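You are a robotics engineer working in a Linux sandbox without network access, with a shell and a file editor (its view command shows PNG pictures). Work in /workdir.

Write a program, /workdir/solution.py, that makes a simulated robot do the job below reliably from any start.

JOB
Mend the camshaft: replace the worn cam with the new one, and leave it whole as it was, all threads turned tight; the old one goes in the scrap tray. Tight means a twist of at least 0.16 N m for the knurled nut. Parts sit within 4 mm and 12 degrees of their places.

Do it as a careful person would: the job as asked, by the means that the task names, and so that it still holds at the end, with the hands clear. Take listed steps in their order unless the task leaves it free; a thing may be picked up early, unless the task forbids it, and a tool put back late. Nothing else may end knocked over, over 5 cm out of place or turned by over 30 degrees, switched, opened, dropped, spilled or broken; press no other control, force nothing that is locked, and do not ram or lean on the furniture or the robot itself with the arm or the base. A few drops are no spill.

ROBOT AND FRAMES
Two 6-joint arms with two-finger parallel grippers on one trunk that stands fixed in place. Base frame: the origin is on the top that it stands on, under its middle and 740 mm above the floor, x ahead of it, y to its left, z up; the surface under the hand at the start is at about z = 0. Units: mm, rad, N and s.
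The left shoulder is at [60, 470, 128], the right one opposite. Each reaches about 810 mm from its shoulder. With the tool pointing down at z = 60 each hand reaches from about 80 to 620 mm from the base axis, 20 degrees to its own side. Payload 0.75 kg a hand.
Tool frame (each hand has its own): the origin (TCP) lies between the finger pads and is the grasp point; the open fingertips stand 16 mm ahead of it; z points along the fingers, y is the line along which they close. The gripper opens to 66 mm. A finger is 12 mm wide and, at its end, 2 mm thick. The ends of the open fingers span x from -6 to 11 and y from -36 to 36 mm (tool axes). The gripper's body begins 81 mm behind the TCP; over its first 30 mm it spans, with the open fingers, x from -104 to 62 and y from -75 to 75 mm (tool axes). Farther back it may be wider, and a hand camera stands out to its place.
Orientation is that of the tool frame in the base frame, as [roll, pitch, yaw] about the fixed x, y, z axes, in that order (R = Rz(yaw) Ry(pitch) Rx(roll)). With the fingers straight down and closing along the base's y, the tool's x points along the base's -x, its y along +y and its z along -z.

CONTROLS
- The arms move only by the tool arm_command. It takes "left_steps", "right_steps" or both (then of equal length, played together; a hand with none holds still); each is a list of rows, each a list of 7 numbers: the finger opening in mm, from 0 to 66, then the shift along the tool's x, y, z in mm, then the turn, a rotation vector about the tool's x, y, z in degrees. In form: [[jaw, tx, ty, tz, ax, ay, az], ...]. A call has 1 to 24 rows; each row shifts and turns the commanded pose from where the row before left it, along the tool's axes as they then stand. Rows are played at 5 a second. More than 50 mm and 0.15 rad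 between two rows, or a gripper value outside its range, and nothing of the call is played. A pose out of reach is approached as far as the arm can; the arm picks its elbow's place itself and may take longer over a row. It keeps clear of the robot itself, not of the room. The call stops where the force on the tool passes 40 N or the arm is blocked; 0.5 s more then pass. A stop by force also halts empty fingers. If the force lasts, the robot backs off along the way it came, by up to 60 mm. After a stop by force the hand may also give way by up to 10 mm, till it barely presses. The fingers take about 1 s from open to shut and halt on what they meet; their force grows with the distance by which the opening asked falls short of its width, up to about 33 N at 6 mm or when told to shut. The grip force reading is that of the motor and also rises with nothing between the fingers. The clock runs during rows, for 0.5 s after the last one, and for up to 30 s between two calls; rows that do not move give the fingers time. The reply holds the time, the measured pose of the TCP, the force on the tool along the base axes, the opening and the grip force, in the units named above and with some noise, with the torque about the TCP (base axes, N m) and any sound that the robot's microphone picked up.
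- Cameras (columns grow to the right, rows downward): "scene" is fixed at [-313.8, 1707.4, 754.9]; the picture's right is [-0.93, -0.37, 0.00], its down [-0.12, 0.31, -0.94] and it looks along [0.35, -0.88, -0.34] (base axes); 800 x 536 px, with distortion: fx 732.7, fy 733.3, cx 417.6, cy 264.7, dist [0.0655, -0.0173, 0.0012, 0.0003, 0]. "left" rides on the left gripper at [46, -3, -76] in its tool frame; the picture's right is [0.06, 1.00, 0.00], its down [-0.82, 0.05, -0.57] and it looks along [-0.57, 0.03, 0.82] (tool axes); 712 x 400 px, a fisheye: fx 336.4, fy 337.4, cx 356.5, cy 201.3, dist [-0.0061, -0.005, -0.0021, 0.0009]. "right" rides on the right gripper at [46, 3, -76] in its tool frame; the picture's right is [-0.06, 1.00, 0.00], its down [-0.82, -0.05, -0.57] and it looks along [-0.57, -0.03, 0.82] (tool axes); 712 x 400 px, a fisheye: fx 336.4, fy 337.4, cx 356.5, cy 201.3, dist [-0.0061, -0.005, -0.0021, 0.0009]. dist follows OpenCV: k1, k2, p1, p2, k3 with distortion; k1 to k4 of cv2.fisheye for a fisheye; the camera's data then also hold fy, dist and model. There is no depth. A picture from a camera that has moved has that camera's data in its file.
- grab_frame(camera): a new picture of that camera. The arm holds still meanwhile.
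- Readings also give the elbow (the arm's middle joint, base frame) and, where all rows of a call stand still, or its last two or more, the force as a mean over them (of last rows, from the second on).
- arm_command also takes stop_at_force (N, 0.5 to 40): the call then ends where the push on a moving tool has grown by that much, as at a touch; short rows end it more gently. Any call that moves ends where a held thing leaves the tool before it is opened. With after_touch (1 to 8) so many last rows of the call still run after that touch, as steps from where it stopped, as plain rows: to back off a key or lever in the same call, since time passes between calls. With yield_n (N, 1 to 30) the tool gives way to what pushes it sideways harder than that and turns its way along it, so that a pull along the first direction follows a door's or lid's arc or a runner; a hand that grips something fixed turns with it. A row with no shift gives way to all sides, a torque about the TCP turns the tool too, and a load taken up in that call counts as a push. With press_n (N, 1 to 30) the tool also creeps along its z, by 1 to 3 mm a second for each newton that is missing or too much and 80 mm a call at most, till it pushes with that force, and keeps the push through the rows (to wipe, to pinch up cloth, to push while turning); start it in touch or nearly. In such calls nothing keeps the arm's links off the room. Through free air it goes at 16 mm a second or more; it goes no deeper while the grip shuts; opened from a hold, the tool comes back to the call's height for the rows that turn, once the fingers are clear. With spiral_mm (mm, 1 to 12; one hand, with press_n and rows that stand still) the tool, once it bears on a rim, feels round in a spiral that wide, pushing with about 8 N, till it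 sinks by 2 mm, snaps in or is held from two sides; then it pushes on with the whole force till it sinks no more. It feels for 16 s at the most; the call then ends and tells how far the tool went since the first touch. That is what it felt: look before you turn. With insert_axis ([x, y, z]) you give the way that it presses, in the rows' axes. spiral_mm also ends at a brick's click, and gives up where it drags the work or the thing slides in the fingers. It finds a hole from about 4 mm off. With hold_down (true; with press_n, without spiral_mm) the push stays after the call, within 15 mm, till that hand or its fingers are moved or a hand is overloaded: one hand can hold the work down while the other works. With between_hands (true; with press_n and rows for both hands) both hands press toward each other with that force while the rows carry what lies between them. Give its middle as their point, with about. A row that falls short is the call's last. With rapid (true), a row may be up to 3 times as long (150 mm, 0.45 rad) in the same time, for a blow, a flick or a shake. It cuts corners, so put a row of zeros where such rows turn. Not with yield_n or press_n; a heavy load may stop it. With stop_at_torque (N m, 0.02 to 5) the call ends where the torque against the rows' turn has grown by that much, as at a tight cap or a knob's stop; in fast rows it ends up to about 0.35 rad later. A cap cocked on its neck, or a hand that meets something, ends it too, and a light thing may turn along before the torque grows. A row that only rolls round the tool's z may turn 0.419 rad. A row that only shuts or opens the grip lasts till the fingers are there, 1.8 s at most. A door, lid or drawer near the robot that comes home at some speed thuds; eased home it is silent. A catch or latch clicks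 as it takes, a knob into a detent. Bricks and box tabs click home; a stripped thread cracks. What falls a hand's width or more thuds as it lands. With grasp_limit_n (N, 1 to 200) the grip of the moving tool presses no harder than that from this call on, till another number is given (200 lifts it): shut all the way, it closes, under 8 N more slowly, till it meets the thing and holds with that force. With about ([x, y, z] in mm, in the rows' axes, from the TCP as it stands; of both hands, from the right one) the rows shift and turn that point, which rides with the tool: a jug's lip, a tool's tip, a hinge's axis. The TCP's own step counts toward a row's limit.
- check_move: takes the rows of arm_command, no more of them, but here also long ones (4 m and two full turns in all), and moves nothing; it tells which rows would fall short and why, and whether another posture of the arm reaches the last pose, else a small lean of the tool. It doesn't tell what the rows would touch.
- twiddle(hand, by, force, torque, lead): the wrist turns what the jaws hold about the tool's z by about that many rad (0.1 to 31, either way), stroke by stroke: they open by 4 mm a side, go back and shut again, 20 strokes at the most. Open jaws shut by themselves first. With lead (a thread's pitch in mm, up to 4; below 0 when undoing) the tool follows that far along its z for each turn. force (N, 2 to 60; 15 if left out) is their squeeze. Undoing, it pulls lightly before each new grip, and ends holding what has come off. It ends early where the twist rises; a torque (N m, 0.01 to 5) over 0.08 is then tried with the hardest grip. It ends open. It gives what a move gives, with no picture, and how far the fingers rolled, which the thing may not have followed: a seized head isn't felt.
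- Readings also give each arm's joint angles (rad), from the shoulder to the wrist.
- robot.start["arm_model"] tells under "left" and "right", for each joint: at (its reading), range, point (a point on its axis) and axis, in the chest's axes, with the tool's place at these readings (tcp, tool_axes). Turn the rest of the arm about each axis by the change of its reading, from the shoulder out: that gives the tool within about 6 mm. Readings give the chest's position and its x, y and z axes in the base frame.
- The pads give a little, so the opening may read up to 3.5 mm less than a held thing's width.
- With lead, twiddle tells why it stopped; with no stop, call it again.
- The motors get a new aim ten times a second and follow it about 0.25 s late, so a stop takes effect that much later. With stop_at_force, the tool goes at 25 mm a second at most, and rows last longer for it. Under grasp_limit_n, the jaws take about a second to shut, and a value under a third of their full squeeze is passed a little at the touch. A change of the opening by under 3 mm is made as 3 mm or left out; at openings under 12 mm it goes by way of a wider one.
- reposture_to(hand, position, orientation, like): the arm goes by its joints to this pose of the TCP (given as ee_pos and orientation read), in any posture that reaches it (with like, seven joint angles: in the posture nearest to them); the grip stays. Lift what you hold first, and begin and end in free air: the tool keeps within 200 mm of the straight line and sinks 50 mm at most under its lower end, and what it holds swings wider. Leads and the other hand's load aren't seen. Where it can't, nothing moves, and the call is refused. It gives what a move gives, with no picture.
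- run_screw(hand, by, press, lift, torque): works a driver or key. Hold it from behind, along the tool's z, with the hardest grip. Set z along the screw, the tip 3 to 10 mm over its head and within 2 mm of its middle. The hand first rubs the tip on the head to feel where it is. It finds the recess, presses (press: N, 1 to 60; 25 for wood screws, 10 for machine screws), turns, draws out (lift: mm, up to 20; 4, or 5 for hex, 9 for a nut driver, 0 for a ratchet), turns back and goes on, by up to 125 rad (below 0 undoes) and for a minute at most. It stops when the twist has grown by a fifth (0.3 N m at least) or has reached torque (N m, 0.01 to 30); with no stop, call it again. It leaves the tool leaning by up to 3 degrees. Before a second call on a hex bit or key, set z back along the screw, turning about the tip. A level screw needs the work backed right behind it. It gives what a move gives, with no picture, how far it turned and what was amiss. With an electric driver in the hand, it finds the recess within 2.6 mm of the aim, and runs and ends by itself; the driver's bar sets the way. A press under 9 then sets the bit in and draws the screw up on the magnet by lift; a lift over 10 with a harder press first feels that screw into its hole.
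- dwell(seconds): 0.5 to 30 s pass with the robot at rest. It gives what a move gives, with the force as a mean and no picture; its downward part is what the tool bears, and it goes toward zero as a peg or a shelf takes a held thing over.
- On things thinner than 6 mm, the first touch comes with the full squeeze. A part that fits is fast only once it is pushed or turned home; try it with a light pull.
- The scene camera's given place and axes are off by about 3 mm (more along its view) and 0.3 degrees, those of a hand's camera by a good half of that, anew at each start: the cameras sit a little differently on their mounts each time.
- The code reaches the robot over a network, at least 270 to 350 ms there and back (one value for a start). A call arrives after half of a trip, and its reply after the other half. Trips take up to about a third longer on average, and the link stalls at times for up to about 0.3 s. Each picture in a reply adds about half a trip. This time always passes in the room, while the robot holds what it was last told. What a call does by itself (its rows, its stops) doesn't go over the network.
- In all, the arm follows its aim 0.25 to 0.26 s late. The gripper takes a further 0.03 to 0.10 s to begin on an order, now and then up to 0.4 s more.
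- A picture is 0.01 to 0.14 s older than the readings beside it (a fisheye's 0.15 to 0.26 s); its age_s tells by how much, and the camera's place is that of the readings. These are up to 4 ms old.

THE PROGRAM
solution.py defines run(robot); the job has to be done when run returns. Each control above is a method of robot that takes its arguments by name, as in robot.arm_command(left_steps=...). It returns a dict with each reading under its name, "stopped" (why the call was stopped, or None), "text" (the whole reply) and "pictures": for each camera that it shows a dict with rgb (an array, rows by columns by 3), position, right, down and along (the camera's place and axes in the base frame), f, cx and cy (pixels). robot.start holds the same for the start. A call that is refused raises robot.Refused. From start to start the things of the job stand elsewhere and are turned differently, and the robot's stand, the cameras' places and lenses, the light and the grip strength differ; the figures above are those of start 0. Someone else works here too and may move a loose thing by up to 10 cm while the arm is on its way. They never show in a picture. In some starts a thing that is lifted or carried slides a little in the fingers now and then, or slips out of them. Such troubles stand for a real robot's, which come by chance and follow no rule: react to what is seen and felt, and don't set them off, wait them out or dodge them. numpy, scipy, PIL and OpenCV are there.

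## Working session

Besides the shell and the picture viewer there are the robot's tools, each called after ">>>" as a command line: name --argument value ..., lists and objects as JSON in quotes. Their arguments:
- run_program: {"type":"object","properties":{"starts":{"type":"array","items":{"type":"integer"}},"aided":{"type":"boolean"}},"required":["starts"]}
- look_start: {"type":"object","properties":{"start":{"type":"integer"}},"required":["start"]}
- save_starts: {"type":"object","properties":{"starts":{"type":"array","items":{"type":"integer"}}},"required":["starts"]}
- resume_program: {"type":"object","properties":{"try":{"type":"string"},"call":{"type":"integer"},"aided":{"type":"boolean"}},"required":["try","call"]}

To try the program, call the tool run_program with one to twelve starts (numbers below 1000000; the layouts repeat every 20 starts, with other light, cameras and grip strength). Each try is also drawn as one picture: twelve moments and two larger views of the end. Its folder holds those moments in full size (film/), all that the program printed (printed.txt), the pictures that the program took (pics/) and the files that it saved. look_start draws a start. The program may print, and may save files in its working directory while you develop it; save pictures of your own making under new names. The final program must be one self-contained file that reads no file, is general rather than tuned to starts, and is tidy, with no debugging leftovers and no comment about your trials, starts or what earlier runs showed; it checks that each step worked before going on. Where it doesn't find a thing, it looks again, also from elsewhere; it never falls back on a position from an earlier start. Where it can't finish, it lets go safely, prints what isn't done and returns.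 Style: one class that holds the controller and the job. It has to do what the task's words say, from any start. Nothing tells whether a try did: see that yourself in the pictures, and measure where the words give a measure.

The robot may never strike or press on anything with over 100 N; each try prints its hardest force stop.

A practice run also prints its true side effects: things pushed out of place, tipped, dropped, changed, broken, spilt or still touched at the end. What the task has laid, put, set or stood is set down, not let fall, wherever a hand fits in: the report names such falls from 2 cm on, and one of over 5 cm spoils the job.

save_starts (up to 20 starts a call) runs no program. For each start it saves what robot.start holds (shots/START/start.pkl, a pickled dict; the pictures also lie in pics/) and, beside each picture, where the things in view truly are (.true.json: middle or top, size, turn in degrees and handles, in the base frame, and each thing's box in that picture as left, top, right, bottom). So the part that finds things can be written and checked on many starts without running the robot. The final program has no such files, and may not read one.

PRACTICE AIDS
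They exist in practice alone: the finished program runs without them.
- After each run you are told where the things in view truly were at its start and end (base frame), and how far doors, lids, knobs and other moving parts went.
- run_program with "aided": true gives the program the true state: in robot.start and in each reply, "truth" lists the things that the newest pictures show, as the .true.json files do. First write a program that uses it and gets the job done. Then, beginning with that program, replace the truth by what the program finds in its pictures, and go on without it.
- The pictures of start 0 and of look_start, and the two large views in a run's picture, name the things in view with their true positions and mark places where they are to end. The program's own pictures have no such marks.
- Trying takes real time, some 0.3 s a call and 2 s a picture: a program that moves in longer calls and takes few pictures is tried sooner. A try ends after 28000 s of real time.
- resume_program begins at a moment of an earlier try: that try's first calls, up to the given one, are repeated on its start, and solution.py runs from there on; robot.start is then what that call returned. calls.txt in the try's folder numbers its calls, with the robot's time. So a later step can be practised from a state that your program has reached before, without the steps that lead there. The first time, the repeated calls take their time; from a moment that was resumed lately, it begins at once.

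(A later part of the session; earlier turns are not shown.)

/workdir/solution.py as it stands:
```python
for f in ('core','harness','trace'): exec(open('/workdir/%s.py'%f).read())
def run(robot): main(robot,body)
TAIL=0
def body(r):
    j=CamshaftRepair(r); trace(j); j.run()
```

```bash
cd /workdir && sed -n 960,1370p core.py
```

```text
        What a hand misses by in free air corrects the figures for these.
        """
        steps, start, aim = [], arm.joints, arm.aim
        joints, slip = start, np.zeros(6)
        for after in path:
            slip = np.clip(slip + (after - joints) / REVERSAL, -1, 1)
            goal = forward(arm, after + (arm.sag + arm.friction * slip) * burden(arm, after))
            for parts in range(int(max(apart(aim, goal) / [48, 0.145])) + 1, 0, -1):
                steps.append(between(aim, goal) / parts)
                aim = stepped(aim, steps[-1])
            joints = after
        done = self.command(arm, steps)
        if done and not self.pressing(arm):
            miss = np.clip(joints - arm.joints, -0.015, 0.015) * (abs(joints - start) > 0.015)
            arm.sag += 0.15 * miss
            arm.friction = np.clip(arm.friction + 0.15 * miss * slip, FRICTION / 2, FRICTION * 2)
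        return done

    def swing(self, arm, joints):
        """Go by the joints to these readings."""
        trace = [forward(arm, q) for q in np.linspace(arm.joints, joints, 7)]
        size = sum(apart(*pair) for pair in zip(trace, trace[1:]))
        return self.follow(arm, [arm.joints + part * (joints - arm.joints) for part in eased(max(size / [42, 0.135]))])

    def slide(self, arm, goal, speed=60.0):
        """Go straight to a true pose nearby; the speed is in mm/s. A hand that ends up pressing eases off."""
        here = self.where(arm)
        way = between(here, goal)
        path = [arm.joints]
        for part in eased(max(apart(here, goal) / [speed / 5, 0.1])):
            path.append(joints_for(arm, here @ rigid(way[:3] * part, way[3:] * part), path[-1] + arm.errors[ZEROS]))
            if path[-1] is None:
                raise Stuck("a place is out of the arm's reach")
        done = self.follow(arm, path[1:])
        if self.pressing(arm):
            self.relax(arm)
        return done

    def relax(self, arm):
        """Aim at where the hand is, so that it strains in no direction."""
        self.follow(arm, [arm.joints])

    def set_jaw(self, arm, opening):
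        arm.jaw = min(opening, OPEN)
        self.command(arm, [np.zeros(6)])

    def cells_at(self, points):
        return (carry(invert(self.table.place), points)[..., :2] + MAP_REACH) / CELL

    @staticmethod
    def floor_at(place):
        """The height of what a part at this place rests on."""
        return max(high[2] * (gap_to_box(place[:3, 3] * [1, 1, 0] + low[2] * UP, (low, high)) == 0)
                   for low, high in (FLANGE, BODY))

    def gaps(self, points, but=None):
        """How far points lie from everything on the table but a part and what that rests on."""
        floor = self.floor_at(but.place) if but else 0
        room = sample(self.table.room, self.cells_at(points)[..., ::-1])
        gaps = [np.hypot(room, np.maximum(points[..., 2] - TALL, 0))]
        for thing in self.things:
            if thing.place is not None and thing is not but and not (on_shaft(thing) and thing is not self.housing):
                local = carry(invert(thing.place), points)
                # The flange is so low that a finger which comes down on it can still grip.
                gaps += [np.maximum(gap_to_box(local, box), 2 * (box is FLANGE))
                         for box in thing.boxes if thing is not self.housing or box[1][2] > floor]
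        return np.min(gaps, axis=0)

    def clearance(self, poses, width=OPEN, but=None):
        """For each pose of a hand, its least gap."""
        poses = np.reshape(poses, (-1, 4, 4))
        return self.gaps(hand_points(width) @ poses[:, :3, :3].transpose(0, 2, 1) + poses[:, None, :3, 3], but).min(1)

    def route(self, arm, goal):
        """Joint readings along a swing to above the goal, as low and as direct as will clear everything."""
        here, best = self.where(arm), (-np.inf, None)
        for detour, height in itertools.product(DETOURS, (0, 70, 120, 170, 215, 250, 300, 330)):
            first, last = (reaching(arm, raised(pose, max(height - pose[2, 3], 0))) for pose in (here, goal))
            if height <= here[2, 3] + 5:
                first = arm.joints
            if first is None or last is None:
                continue
            vias = [drawn_in(arm, first + ([way] * 5 + [turn]) * (last - first), share) for way, turn, share in detour]
            stops = [first, *vias, last]
            if any(stop is None for stop in stops):
                continue
            postures = np.vstack([np.linspace(*leg, 25) for leg in zip(stops, stops[1:])])
            path = np.array([tool_pose(arm, joints) for joints in postures])
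            gaps = np.minimum(self.clearance(path), path[:, 2, 3] - TIP - 15)
            score = gaps.min() - 0.2 * np.maximum(MARGIN - gaps, 0).sum()
            if score > best[0] + 3:
                best = score, stops
            if score > MARGIN:
                break
        if best[1] is None:
            raise Stuck("a place is out of the arm's reach")
        return best[1]

    def travel(self, arm, goal):
        """Take a hand to a pose in free air, with the other hand out of its way."""
        if self.busy not in (None, arm):
            self.retire(self.busy)
        self.busy, bottom = arm, reaching(arm, goal)
        if bottom is None:
            raise Stuck("a place is out of the arm's reach")
        for _ in range(3):
            start, *stops = self.route(arm, goal)
            if ((start is arm.joints or self.slide(arm, tool_pose(arm, start), 150))
                    and all(self.swing(arm, stop) for stop in stops)
                    and (np.allclose(stops[-1], bottom) or self.slide(arm, tool_pose(arm, bottom), 150))):
                return
        raise Stuck(f"something is in the way of the {arm.hand} arm")

    @staticmethod
    def station(arm, place, yaw):
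        """The true pose of a hand at one of its lookouts or at rest."""
        return base_pose(arm) @ pointing_down(np.multiply(place, (1, arm.side, 1)), yaw * arm.side)

    def retire(self, arm):
        self.travel(arm, self.station(arm, REST, -0.5))
        self.busy = None

    # ------------------------------------------------------------ seeing

    def look(self, arm):
        picture = self.robot.grab_frame(camera=arm.hand)["pictures"][arm.hand]
        tool = invert(mount_pose(arm, arm.errors))
        view = make_view(picture, tool, arm.width)
        given = framed(picture["position"], [picture["right"], picture["down"], picture["along"]])
        joints = inverse(arm, given @ invert(arm.mount), arm.joints)
        view.arm, view.joints = arm, arm.joints if joints is None else joints
        if arm.load:
            if arm.grip[2, 2] < -0.97:
                self.sight_load(view)
            cover(view, carry(tool @ arm.grip, [arm.load.rim, arm.load.rim + arm.load.height * UP]), 5)
        return view

    @staticmethod
    def world_in(view):
        return invert(camera_pose(view.arm, view.joints))

    @staticmethod
    def sight_fingers(view):
        """Learn from the open fingers how the camera sits on the hand."""
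        fit = fit_edges(unmasked(view), finger_outline, *expect(view.arm), reaches=(14, 8, 4, 2))
        if fit.share > 0.7:
            calibrate(view.arm, fit)

    def sight_housing(self, view):
        """Learn from the housing where the hand truly is. Tells whether it was seen; past a load, a little will do."""
        fit = fit_thing(view, self.housing, *expect(view.arm, view.joints))
        seen = fit.sure or view.arm.load is not None and fit.share > 0.5 and fit.good > 30
        if seen:
            calibrate(view.arm, fit, view.joints)
        return seen

    def discover_housing(self, views, yaw):
        """Search views for the housing, with nothing known but perhaps its yaw. Tells whether two views agree on it."""
        arm, finds = views[0].arm, []
        before = arm.sightings, arm.errors.copy(), arm.covariance
        for view in views:
            for _, guess in guesses(view, self.world_in(view) @ base_pose(arm), self.housing, upright(280, 0), 280, 3):
                for turn in heading(guess) + np.array([0, 0.7, -0.7]) if yaw is None else [yaw]:
                    assume_housing(arm, *guess[:2, 3], turn)
                    fit = fit_thing(view, self.housing, *expect(arm, view.joints))
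                    finds.append((fit.good * fit.sure, view, arm.errors[HOUSING].copy()))
        _, clearest, assumed = max(finds, key=lambda find: find[0])
        assume_housing(arm, *assumed)
        if sum(self.sight_housing(view) for view in sorted(views, key=lambda view: view is not clearest)) > 1:
            return True
        arm.sightings, arm.errors, arm.covariance = before
        return False

    def sight_load(self, view):
        """Learn how the held part sits in the fingers."""
        arm = view.arm
        mount = mount_pose(arm, arm.errors)
        square = OVERTURNED @ levelled(OVERTURNED @ arm.grip)
        spread = spread_about(square, [3, 1.5, 2.5, 0.01, 0.04, 0.1])
        starts = [np.r_[square[0, :3] * shift, 0, 0, 0] for shift in (0, -3, 3, -6, 6)]
        fit = fit_thing(unmasked(view), arm.load, invert(mount) @ square, spread, starts)
        if fit.share > 0.45:
            arm.grip = mount @ fit.pose

    def taken(self, place, thing):
        """Whether another thing of the same kind is known to be at this place."""
        return any(other is not thing and other.kind == thing.kind and other.place is not None
                   and np.linalg.norm((place - other.place)[:3, 3]) < 15 for other in self.things)

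    def sight(self, views, thing, near, extent):
        """Search views for a loose thing within so far of a place, and note where it is. Tells whether it was seen."""
        fits = []
        for view in views:
            world = self.world_in(view)
            likely = [guess for score, guess in guesses(view, world, thing, levelled(near), extent) if score > 0.35]
            if thing is self.tray:
                likely += [guess @ upright(0, 0, 0, np.pi / 2) for guess in likely]
            for guess in likely + [levelled(near)]:
                fit = fit_thing(view, thing, world @ guess, np.diag([4, 4, 3, 0.01, 0.01, 0.15]) ** 2, [np.zeros(6)])
                fit.place = levelled(invert(world) @ fit.pose)
                if fit.sure and abs(fit.place[2, 3] - near[2, 3]) < 12 and not self.taken(fit.place, thing):
                    fits.append(fit)
        if fits:
            thing.place = max(fits, key=lambda fit: fit.good * fit.share).place
        return bool(fits)

    def sight_anywhere(self, views, thing):
        return self.sight(views, thing, base_pose(self.left) @ upright(220, 0), 420)

    def make_out(self, views, part, spots):
        """Note at which of these spots a part lies, and in which way. Tells whether it was seen."""
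        worlds = [self.world_in(view) for view in views]
        lies = part.lies if part.tumbled else part.lies[:1]
        fits = [fit_lie(views, worlds, part, lie, spot) for spot in spots for lie in lies]
        fits = [fit for fit in fits if fit.sure and not self.taken(fit.place, part)
                and self.gaps(middle(part, fit.place)[None], part)[0] > 0]
        if fits:
            best = max(fits, key=lambda fit: fit.score)
            part.place, part.lie = best.place, best.lie
        return bool(fits)

    def sight_tumbled(self, view, part, near, extent):
        """Search a view for a part that may lie in any way, on the table or on top of the housing."""
        world, spots = self.world_in(view), []
        for middle, reach in ((near, extent), (upright(10, 0, DIAL_HEIGHT), 75)):
            spots += [guess[:3, 3] for score, guess in guesses(view, world, part, middle, reach, 3)
                      if score > 0.15 and abs(self.floor_at(guess) - middle[2, 3]) < 10]
        return self.make_out([view], part, spots)

    def can_look_from(self, arm, pose):
        return reaching(arm, pose, 0.3) is not None and self.clearance(pose)[0] > 10

    def close_viewpoints(self, arm, spot):
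        """For each side from which a spot can be seen, the closest pose to look from."""
        for turn in (0, 1.2, -1.2, 2.2, -2.2, 0.6, -0.6):
            for back, height in ((45, 100), (45, 170), (100, 130), (45, 235), (100, 235)):
                pose = self.viewpoint(spot, bearing(arm, spot[:3, 3]) + turn, back, spot[2, 3] + height)
                in_view = unhidden((pose @ arm.mount)[:3, 3], carry(spot, ring(10, 10, 6)), self.housing.boxes)
                if in_view.all() and self.can_look_from(arm, pose):
                    yield pose
                    break

    def examine(self, arm, part):
        """Look at a part closely from two sides. Tells whether it is there."""
        spot, views = upright(*middle(part, part.place)[:2], self.floor_at(part.place)), []
        for pose in itertools.islice(self.close_viewpoints(arm, spot), 2):
            self.travel(arm, pose)
            views.append(self.look(arm))
        seen = bool(views) and self.make_out(views, part, [spot[:3, 3]])
        part.tumbled &= not (seen and face_up(part.place))
        return seen

    @staticmethod
    def viewpoint(place, yaw, back, height, aside=0.0):
        """A pose from which the hand's camera looks down on a place."""
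        return pointing_down((*place[:2, 3], height), yaw) @ rigid((back, aside, 0))

    def survey(self, arm, yaw=None):
        """Find the housing with this hand and look at it from several sides. Gives the views that were taken."""
        views = []
        for lookout in LOOKOUTS:
            self.swing(arm, reaching(arm, self.station(arm, lookout, -np.pi / 2)))
            if not views:
                self.sight_fingers(self.look(arm))
            views.append(self.look(arm))
            if len(views) > 2 and self.discover_housing(views, yaw):
                break
        else:
            raise Stuck("the camshaft unit was not found")
        for turn, back in ((0, 40), (1.5, 40), (-1.5, 40)) if arm is self.left else ((0.5, 150), (-0.5, 150)):
            joints = reaching(arm, self.viewpoint(np.eye(4), bearing(arm, np.zeros(3)) + turn, back, 290))
            if joints is not None and self.swing(arm, joints):
                views.append(self.look(arm))
                self.sight_housing(views[-1])
        return views

    def map_table(self, views):
        """Note how far each spot lies from all but bare table, and from large things ahead, which may be tall."""
        line = np.arange(-MAP_REACH, MAP_REACH + 1, CELL)
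        cells = np.stack([*np.meshgrid(line, line, indexing="ij"), np.zeros((len(line),) * 2)], -1)
        bare = np.zeros(cells.shape[:2], bool)
        for view in views:
            world = self.world_in(view)
            steep = np.linalg.norm(cells - invert(world)[:3, 3], axis=2) < 2.2 * invert(world)[2, 3]
            bare |= steep & (sample(view.shades["table"] * view.clear, project(view, carry(world, cells))) > 0.6)
        bare = ndimage.binary_closing(ndimage.binary_opening(bare))
        self.stand.place = base_pose(self.left)
        unknown = ~bare & (carry(invert(self.stand.place), cells)[..., 0] > 0)
        known = [(self.housing, FLANGE), (self.tray, TRAY), (self.new, self.new.boxes[0])]
        for thing, box in known + [(self.stand, box) for box in STAND]:
            if thing.place is not None:
                unknown &= gap_to_box(carry(invert(thing.place), cells), box) > 15
        large = ndimage.distance_transform_edt(unknown) >= 7
        self.table.bare = ndimage.distance_transform_edt(bare) * CELL
        self.table.room = np.maximum(ndimage.distance_transform_edt(~large) - 7, 0).astype(np.float32) * CELL

    def shift_frame(self, old_errors):
        """The frame has moved with the housing: give all that has stayed behind its place in the new frame."""
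        shift = levelled(self.where(self.left) @ invert(tool_pose(self.left, self.left.joints, old_errors)))
        for thing in (*self.things, self.table):
            if thing is self.table or thing.place is not None and not on_shaft(thing):
                thing.place = shift @ thing.place
        x, y, yaw = self.right.errors[HOUSING]
        housing = upright(x, y, 0, yaw) @ invert(shift)
        assume_housing(self.right, *housing[:2, 3], heading(housing))

    def get_bearings(self):
        views = []
        for arm in (self.right, self.left):
            self.anchor(arm)
            self.swing(arm, reaching(arm, self.station(arm, REST, -0.5)))
        views += self.survey(self.right)
        self.swing(self.right, reaching(self.right, self.station(self.right, REST, -0.5)))
        views += self.survey(self.left, self.right.errors[HOUSING][2])
        self.busy = self.left
        missing = [thing for thing in (self.tray, self.new) if not self.sight_anywhere(views, thing)]
        self.map_table(views)
        for thing in missing:
            self.search(thing)
            self.map_table(views)

    # ------------------------------------------------------------ loose parts

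    def nearer_first(self, place):
        return sorted((self.left, self.right), key=lambda arm: np.linalg.norm(outward(arm, place[:3, 3])))

    def search(self, thing):
        """Look for a loose thing round its last place, then all over the table. Gives the view in which it was seen."""
        arms, looks, last = [self.right, self.left], [], thing.place
        areas = [(base_pose(self.left) @ upright(220, 0), 420)]
        if last is not None:
            arms, last = self.nearer_first(last), upright(*last[:2, 3], 0, heading(last))
            areas = [(last, 140)] + areas * (thing is not self.tray)
            # What a hand holds fills the middle of its picture.
            sides = [(10, 170), (10, -170)] if arms[0].load else [(70, 0)]
            looks = [(arms[0], self.viewpoint(last, bearing(arms[0], last[:3, 3]) + turn, back, 230, aside))
                     for turn in (0, 1, -1, 2, -2) for back, aside in sides]
        looks += [(arm, self.station(arm, spot, yaw)) for yaw in (-1.2, -2.6) for arm in arms for spot in LOOKOUTS]
        for arm, pose in looks:
            if self.can_look_from(arm, pose):
                self.travel(arm, pose)
                view = self.look(arm)
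                for area in areas:
                    if thing is self.tray or not thing.tumbled:
                        if self.sight([view], thing, *area):
                            return view
                    elif self.sight_tumbled(view, thing, *area) and any(self.examine(hand, thing) for hand in arms):
                        return view
        raise Stuck(f"the {thing.name} cannot be found")

    def find_again(self, arm, part):
        """Find out where a part has got to and how it lies now."""
        part.tumbled, arm.jaw = True, OPEN
        if not self.examine(arm, part):
            self.search(part)

    def best_grip(self, arm, part, grips, least_gap):
        """The first of the grips unless another leaves the hand clearly more room where the part lies; or None."""
        poses = part.place @ grips
        gaps = np.min([self.clearance(raised(poses, height), opening_for(part), part) for height in (0, 70)], axis=0)
        cost = wrist_turn(arm, poses) + 10 * poses[:, 2, 2] - np.minimum(gaps, 25)
        cost[:1] -= 4
        for index in np.argsort(cost):
            if gaps[index] > least_gap and can_work_at(arm, poses[index]):
                return grips[index]
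        return None

    def choose_spot(self, arm, taker=None, grip=None):
        """A free place for the held part; if a taker is named, one where that hand can get it by this grip."""
        part, uses = arm.load, [(arm, invert(arm.grip))] + ([(taker, grip)] if taker else [])
        free = np.argwhere(self.table.bare[::3, ::3, None] > 45) * 3 * CELL - [MAP_REACH, MAP_REACH, 0]
        spots = carry(self.table.place, free)[:, :2]
        for hand, _ in uses:
            spots = spots[abs(np.linalg.norm(outward(hand, spots), axis=1) - 390) < 185]
        for thing in self.things:
            if thing.place is not None:
                spots = spots[np.linalg.norm(spots - thing.place[:2, 3], axis=1) > thing.radius + 60]
        remote = np.linalg.norm(spots + 0.4 * outward(self.left, np.zeros(3)), axis=1)
        nearest, yaws = np.argsort(remote)[:300], np.radians(np.arange(0, 360, 30))
        places = np.array([upright(*spot, 0, yaw) @ part.lie for spot in spots[nearest] for yaw in yaws])
        if len(places):
            gaps = np.min([self.clearance(places @ grip) for _, grip in uses], axis=0)
            cost = 0.05 * remote[nearest].repeat(len(yaws))
            cost += sum(wrist_turn(hand, places @ grip) for hand, grip in uses)
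            for index in np.argsort(cost - np.minimum(gaps, 30)):
                if gaps[index] > 8 and all(can_work_at(hand, places[index] @ grip) for hand, grip in uses):
                    return places[index]
        raise Stuck(f"there is no free place for the {part.name}")

    def shut_on(self, arm, width):
        """Shut the fingers. Tells whether what they find is this wide."""
        self.set_jaw(arm, 0)
        return abs(arm.width + 1.6 - width) < 3

    def grasp(self, arm, part, grip):
        self.relax(arm)
        if not self.shut_on(arm, span(part, grip)):
            if arm.width > 4:
                self.set_jaw(arm, arm.width + 14)
            return False
        any_turn_will_do = grip[2, 2] < -0.99 and face_up(part.place) and not part.lobed
        arm.load, arm.grip, part.place = part, invert(part.grips[0] if any_turn_will_do else grip), None
        return True

    def release(self, arm):
        self.relax(arm)
        part, arm.load = arm.load, None
        part.place = settled(part.lie, self.where(arm) @ arm.grip)
        self.set_jaw(arm, arm.width + 14)
```

```bash
cd /workdir && sed -n 1370,1775p core.py
```

```text
    def move_load(self, arm, place, height, speed=60.0):
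        """Take the held part straight to a height over a place. Gives by how much it has stayed above that."""
        self.slide(arm, raised(place, height - place[2, 3]) @ invert(arm.grip), speed)
        return (self.where(arm) @ arm.grip)[2, 3] - height

    def pick(self, arm, part, grip):
        """Pick a part up if it still lies as it was seen last. Tells whether the hand has it."""
        arm.jaw, planned = OPEN, part.place @ grip
        above = raised(planned, 80) @ rigid((20, 0, 0))
        plain = planned[2, 2] < -0.99 and not part.tumbled and self.can_look_from(arm, above)
        if plain:
            self.travel(arm, above)
        if not (self.sight([self.look(arm)], part, part.place, 30) if plain else self.examine(arm, part)):
            self.find_again(arm, part)
            return False
        goal = part.place @ grip
        if (apart(planned, goal) > [10, 0.2]).any():
            return False
        if not plain:
            self.travel(arm, raised(goal, 70))
        arm.jaw = opening_for(part)
        self.slide(arm, raised(goal, part.height + 8), 120)
        self.slide(arm, goal, 50)
        held = self.where(arm)[2, 3] < goal[2, 3] + 5 and self.grasp(arm, part, grip)
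        self.slide(arm, raised(goal, 40))
        if not held:
            self.find_again(arm, part)
        return held

    def lay(self, arm, place):
        """Lower the held part onto a place and let go. If it meets something on the way, it is lifted again."""
        fingertips = carry(place @ invert(arm.grip), FINGER[0])[:, 2].min()
        lowest = place[2, 3] + max(underside(arm.load, place) - fingertips, 0)
        self.move_load(arm, place, lowest + 12, 120)
        rests = self.move_load(arm, place, lowest - 1, 40) < 7
        if rests:
            self.release(arm)
        self.slide(arm, raised(self.where(arm), 45), 100)
        return rests

    def set_down(self, arm, taker=None, grip=None):
        """Put the held part on a free spot of the table."""
        for _ in range(5):
            place = self.choose_spot(arm, taker, grip)
            self.travel(arm, raised(place, 100) @ invert(arm.grip))
            view, spot = self.look(arm), place @ invert(arm.load.lie)
            pixels = project(view, carry(self.world_in(view) @ spot, np.vstack([ring(r, 0) for r in (8, 20, 32, 40)])))
            covered = sample(((view.shades["table"] < 0.3) * view.clear).astype(np.float32), pixels).mean()
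            if covered < 0.1 and self.lay(arm, place):
                return
            row, column = self.cells_at(spot[:3, 3]).astype(int)
            self.table.bare[max(row - 10, 0):row + 11, max(column - 10, 0):column + 11] = 0
        raise Stuck(f"the {arm.load.name} could not be set down")

    def choose_grip(self, arm, part, grips):
        """The hand and grip by which to pick a part up next, and whether that is more than a way to shift it."""
        hands = self.nearer_first(part.place)
        if face_up(part.place):
            options = [(arm, grips, True)]
        else:
            options = [(hand, tipping_grips(part, part.place), True) for hand in hands]
        options += [(hand, grips_on(part, part.place, tilts), False)
                    for tilts in (TILTS[:1], TILTS[1:]) for hand in hands]
        for least_gap, (hand, choice, wanted) in itertools.product((5, 1.5), options):
            grip = self.best_grip(hand, part, choice, least_gap)
            if grip is not None:
                return hand, grip, wanted
        raise Stuck(f"neither hand can get at the {part.name}")

    def fetch(self, arm, part, grips):
        """Get a loose part into a hand by one of these grips. If it lies badly, it is shifted or tipped over first."""
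        for _ in range(16):
            hand, grip, wanted = self.choose_grip(arm, part, grips)
            if not self.pick(hand, part, grip):
                continue
            if face_up(part.lie):
                if wanted:
                    return
                self.set_down(hand, arm, grips[0])
            elif wanted:
                part.lie = tipped(part, part.lie, grip)
                self.set_down(hand)
                self.find_again(hand, part)
            else:
                self.set_down(hand, hand, tipping_grips(part, part.lie)[0])
        raise Stuck(f"the {part.name} could not be picked up")

    def put_in_tray(self, arm):
        for _ in range(4):
            self.search(self.tray)
            places = np.array([upright(*self.tray.place[:2, 3], TRAY_FLOOR, yaw)
                               for yaw in np.radians(np.arange(0, 360, 10))])
            poses = places @ invert(arm.grip)
            order = np.argsort(wrist_turn(arm, poses) - self.clearance(poses, 2 * arm.load.radius + 12))
            index = next((index for index in order if can_work_at(arm, poses[index])), None)
            if index is None:
                raise Stuck("the scrap tray is out of reach")
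            self.travel(arm, raised(poses[index], 70))
            if self.lay(arm, places[index]):
                return
        raise Stuck("the worn cam could not be put in the scrap tray")

    # ------------------------------------------------------------ the shaft

    def find_housing_again(self):
        """Search the table for the housing. A held part is in the camera's way: it is set down, to be fetched anew."""
        arm, held, old_errors = self.left, self.left.load, self.left.errors.copy()
        if held:
            self.set_down(arm)
        arm.jaw = OPEN
        self.travel(arm, self.station(arm, LOOKOUTS[0], -np.pi / 2))
        loosen(arm, 1)
        self.survey(arm)
        self.shift_frame(old_errors)
        if held:
            raise Dropped

    def face_shaft(self, pose):
        """Take the left hand to a pose over the shaft and make sure of the housing's place. Gives the view."""
        arm = self.left
        for _ in range(2):
            for shift, leeway in GLANCES:
                if not any(shift) or self.can_look_from(arm, pose @ rigid(shift)):
                    self.travel(arm, pose @ rigid(shift))
                    view, old_errors = self.look(arm), arm.errors.copy()
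                    loosen(arm, leeway)
                    if self.sight_housing(view):
                        self.shift_frame(old_errors)
                        return view
            self.find_housing_again()
        raise Stuck("the camshaft unit cannot be made out")

    def reach_down_shaft(self, part):
        """Bring the open fingers round the topmost part. Gives the grip."""
        arm, place = self.left, upright(0, 0, part.place[2, 3], heading(part.place))
        grip = shaft_grips(part, place)[0]
        arm.jaw, above = OPEN, raised(place @ grip, ABOVE_STUD - place[2, 3])
        self.face_shaft(raised(above, 10) @ rigid((25, 0, 0)))
        self.slide(arm, above)
        # Round a spacer the fingers open so little that they cannot get beside the cam under it.
        arm.jaw = min(2 * part.radius + (20 if part.lobed else 10), OPEN)
        self.slide(arm, raised(place @ grip, 14), 100)
        self.slide(arm, place @ grip, 40)
        return grip

    def leave_shaft(self):
        here = self.where(self.left)
        self.slide(self.left, raised(here, ABOVE_STUD + TIP - here[2, 3]), 100)

    def sight_on_shaft(self, part):
        """Look for a part on its seat or caught on the shaft's shoulder, and note how it sits. Tells if it was seen."""
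        self.left.jaw, seated = OPEN, upright(0, 0, part.seat[2, 3], heading(part.place))
        for yaw in (0, 0.6, -0.6):
            view = self.face_shaft(self.viewpoint(np.eye(4), yaw, 25, ABOVE_STUD + 20))
            if part.lobed:
                cover(view, carry(self.world_in(view), [ring(8, seated[2, 3] + part.height), ring(6, STUD_TOP)]), 1)
            for near in (seated, raised(seated, HEX_TOP - seated[2, 3])):
                if self.sight([view], part, near, 0) and on_shaft(part):
                    return True
        part.place = seated
        return False

    def feel_on_shaft(self, part):
        there = self.grasp(self.left, part, self.reach_down_shaft(part))
        if there:
            self.release(self.left)
        self.leave_shaft()
        return there

    def note_angle(self, cam):
        """Note in which of the six ways the topmost cam sits on the shaft: that is how it belongs."""
        if not self.sight_on_shaft(cam):
            raise Stuck(f"the {cam.name} is not seen on the shaft")
        cam.seat = cam.place = upright(0, 0, cam.seat[2, 3], np.pi / 3 * round(heading(cam.place) / (np.pi / 3)))
        cam.noted = True

    def take_off(self, part):
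        arm = self.left
        if part is self.nut:
            return self.undo_nut()
        if part.lobed and not part.noted:
            self.note_angle(part)
        for _ in range(4):
            place = part.place
            if self.grasp(arm, part, self.reach_down_shaft(part)):
                if self.move_load(arm, upright(0, 0, 0, heading(place)), ABOVE_STUD, 50) > -10:
                    return
                self.release(arm)
            self.leave_shaft()
        raise Stuck(f"the {part.name} does not come off the shaft")

    def thread_on(self, place, rim):
        """Lower the held part past a rim, feeling for the hole if it meets that rim. Tells whether it got past."""
        def past():
            return (self.where(self.left) @ self.left.grip)[2, 3] < rim - 6

        if not past():
            self.move_load(self.left, place, rim - 10, 25)
        if not past():
            self.command(self.left, [np.zeros(6)] * 3, press_n=6, spiral_mm=5)
        return past()

    def put_on(self, part):
        """Put the held part on the shaft: a cam or spacer on its seat, the nut on the start of its thread."""
        arm, seat = self.left, part.seat[2, 3]
        for twist in (0, 0, 0.06, -0.06, 0.12, -0.12):
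            place = part.seat @ upright(0, 0, 0, twist)
            self.face_shaft(raised(place, ABOVE_STUD - 5 - seat) @ invert(arm.grip))
            self.move_load(arm, place, STUD_TOP + 4)
            seated = self.thread_on(place, STUD_TOP)
            if part is not self.nut:
                seated = seated and self.thread_on(place, HEX_TOP) and self.move_load(arm, place, seat - 1, 40) < 5
            if seated:
                self.release(arm)
                return self.leave_shaft()
            self.move_load(arm, place, ABOVE_STUD, 50)
        raise Stuck(f"the {part.name} does not go onto the shaft")

    # ------------------------------------------------------------ the nut

    def roll(self, reading, pace=0.41, sink=0.0, **options):
        """Turn the left hand, so much a row, till the wrist has this reading: if shut, about the middle of its pads."""
        angle, pivot = reading - self.left.joints[5], 0 if self.left.jaw else PAD_MIDDLE
        rows = max(int(np.ceil(abs(angle) / pace)), 1)
        turned = rigid((pivot, 0, sink / rows), (0, 0, -angle / rows)) @ rigid((-pivot, 0, 0))
        return self.command(self.left, [between(np.eye(4), turned)] * rows, **options)

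    def regrip_nut(self, reading):
        """Let go of the nut, wind the wrist to this reading and grip the nut again."""
        arm, nut = self.left, self.nut
        for _ in range(3):
            self.set_jaw(arm, 2 * nut.radius + 14)
            self.roll(reading)
            here = self.where(arm)
            goal = upright(0, 0, nut.place[2, 3], heading(here) + np.pi) @ nut.grips[0]
            miss = between(here, goal)
            if np.hypot(*miss[:2]) > 1 or abs(miss[2]) > 1.5:
                self.slide(arm, goal, 20)
                self.relax(arm)
            if self.shut_on(arm, 2 * nut.radius):
                return
        raise Dropped

    def wind_nut(self, reading, **options):
        """Turn the gripped nut, and keep count of its height. Tells whether it turned freely all the way."""
        before = self.left.joints[5]
        free = self.roll(reading, **options)
        height = self.nut.place[2, 3] + PITCH * (self.left.joints[5] - before) / (2 * np.pi)
        self.nut.place = upright(0, 0, np.clip(height, NUT_SEAT, NUT_START))
        return free

    def holds_free_nut(self, before):
        """Whether the gripped nut has come up with the hand since an earlier pose, and so is off its thread."""
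        arm, nut = self.left, self.nut
        if self.where(arm)[2, 3] > before[2, 3] + 4.5:
            arm.load, arm.grip, nut.place = nut, invert(nut.grips[0]), None
        return arm.load is nut

    def undo_nut(self):
        arm, nut = self.left, self.nut
        self.reach_down_shaft(nut)
        for _ in range(14):
            self.regrip_nut(-STROKE / 2)
            self.wind_nut(STROKE / 2)
            if nut.place[2, 3] >= NUT_START:
                here = self.where(arm)
                self.slide(arm, raised(here, 10), 30)
                if self.holds_free_nut(here):
                    self.slide(arm, raised(here, ABOVE_STUD - NUT_START))
                    return
                self.slide(arm, here, 30)
        raise Stuck("the nut does not come off")

    def pull_tight(self):
        """Turn the snug nut on in small steps. Tells whether the twist became enough."""
        arm = self.left
        for _ in range(10):
            if arm.joints[5] < -STROKE / 2:
                break
            self.roll(arm.joints[5] - 0.05)
            if self.reply["left_torque"][2] >= TIGHT:
                return True
        return False

    def do_up_nut(self):
        """Run the nut down till it proves tight under two grips in a row. Tells whether it got all the way down."""
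        arm, nut, proofs = self.left, self.nut, 0
        for _ in range(16):
            self.regrip_nut(STROKE / 2)
            before, pace = self.where(arm), 0.14 if nut.place[2, 3] < NUT_SEAT + 2.6 else 0.41
            snug = proofs or not self.wind_nut(-STROKE / 2, pace=pace, sink=1.5, stop_at_torque=SNUG)
            if self.holds_free_nut(before):
                return False
            proofs = proofs + 1 if snug and self.pull_tight() else 0
            if proofs == 2:
                self.set_jaw(arm, OPEN)
                return nut.place[2, 3] < NUT_SEAT + 1.6
        raise Stuck("the nut does not become tight")

    # ------------------------------------------------------------ the steps

    def locate(self, part):
        """Find a part that has left the fingers: on the shaft, or anywhere else."""
        left_at = part.place
        if np.hypot(*left_at[:2, 3]) > 30 or not (self.sight_on_shaft(part) or self.feel_on_shaft(part)):
            part.place, part.tumbled = left_at, True
            self.search(part)

    def park(self, part):
        if on_shaft(part):
            self.take_off(part)
            self.set_down(self.left)

    def in_tray(self, part):
        return gap_to_box(carry(invert(self.tray.place), part.place[:3, 3] + UP), TRAY) == 0

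    def scrap(self, part):
        if on_shaft(part):
            self.take_off(part)
            self.set_down(self.left, self.right, part.grips[0])
        for _ in range(4):
            if self.in_tray(part):
                return
            self.fetch(self.right, part, part.grips)
            self.put_in_tray(self.right)
            view = self.search(self.tray)
            if max(score for score, _ in guesses(view, self.world_in(view), part, self.tray.place, 45)) < 0.35:
                self.locate(part)
        raise Stuck(f"the {part.name} does not stay in the scrap tray")

    def renew(self, cam):
        cam.seat, cam.noted = self.worn.seat, True
        self.mount(cam)

    def mount(self, part):
        for _ in range(4):
            if on_shaft(part):
                miss = between(part.seat, part.place)
                if abs(miss[2]) < 7 and (abs(miss[5]) < 0.4 or not part.lobed):
                    part.place = part.seat
                    return
                self.park(part)
            if self.left.load is not part:
                self.fetch(self.left, part, shaft_grips(part, part.seat))
            self.put_on(part)
            self.locate(part)
        raise Stuck(f"the {part.name} does not stay on its seat")

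    def fasten(self, nut):
        for _ in range(3):
            self.mount(nut)
            self.reach_down_shaft(nut)
            tight = self.do_up_nut()
            self.leave_shaft()
            if tight:
                return
            self.park(nut)
        raise Stuck("the nut does not run down its thread")

    def persist(self, step, part):
        """Do a step with a part; whenever the part slips out of the fingers, find it and take the step up again."""
        for slips in range(6):
            with suppress(Dropped):
                if slips:
                    self.set_jaw(self.busy, OPEN)
                    self.locate(part)
                return step(part)
        raise Stuck(f"the {part.name} keeps slipping out of the fingers")

    def let_go(self):
        """Leave whatever is held in a safe place, and take the hands away."""
        arm = self.busy
        if arm is None:
            return
        over_shaft = np.hypot(*self.where(arm)[:2, 3]) < 15 and self.where(arm)[2, 3] < STUD_TOP + TIP + 5
        if arm.load and not over_shaft:
            with suppress(Dropped):
                self.set_down(arm)
        arm.load = None
        self.set_jaw(arm, OPEN)
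        if over_shaft:
            self.leave_shaft()
        self.retire(arm)

    def run(self):
        removals = [(self.park, part, "take off the") for part in (self.nut, *self.upper_parts)]
        mountings = [(self.mount, part, "put back the") for part in self.upper_parts[::-1]]
        to_do = [*removals, (self.scrap, self.worn, "scrap the"), (self.renew, self.new, "fit the"),
                 *mountings, (self.fasten, self.nut, "tighten the")]
        try:
            self.get_bearings()
            while to_do:
                self.persist(*to_do[0][:2])
                to_do.pop(0)
        except Exception as trouble:  # Whatever it is, the hands still have to let go safely.
            not_done = ", ".join(f"{words} {part.name}" for _, part, words in to_do)
            print(f"Stopped: {trouble}. Not done: {not_done}.")
        try:
            self.let_go()
        except (Stuck, self.robot.Refused) as trouble:
            print(f"The hands could not be taken away: {trouble}.")


def run(robot):
    CamshaftRepair(robot).run()
```

```bash
cd /workdir && cp core.py solution.py && grep -n -i -E "truth|open\(|pickle|\.json|print\(" solution.py; python3 -c "import solution; print('ok')"
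```

```text
1767:            print(f"Stopped: {trouble}. Not done: {not_done}.")
1771:            print(f"The hands could not be taken away: {trouble}.")
ok
```

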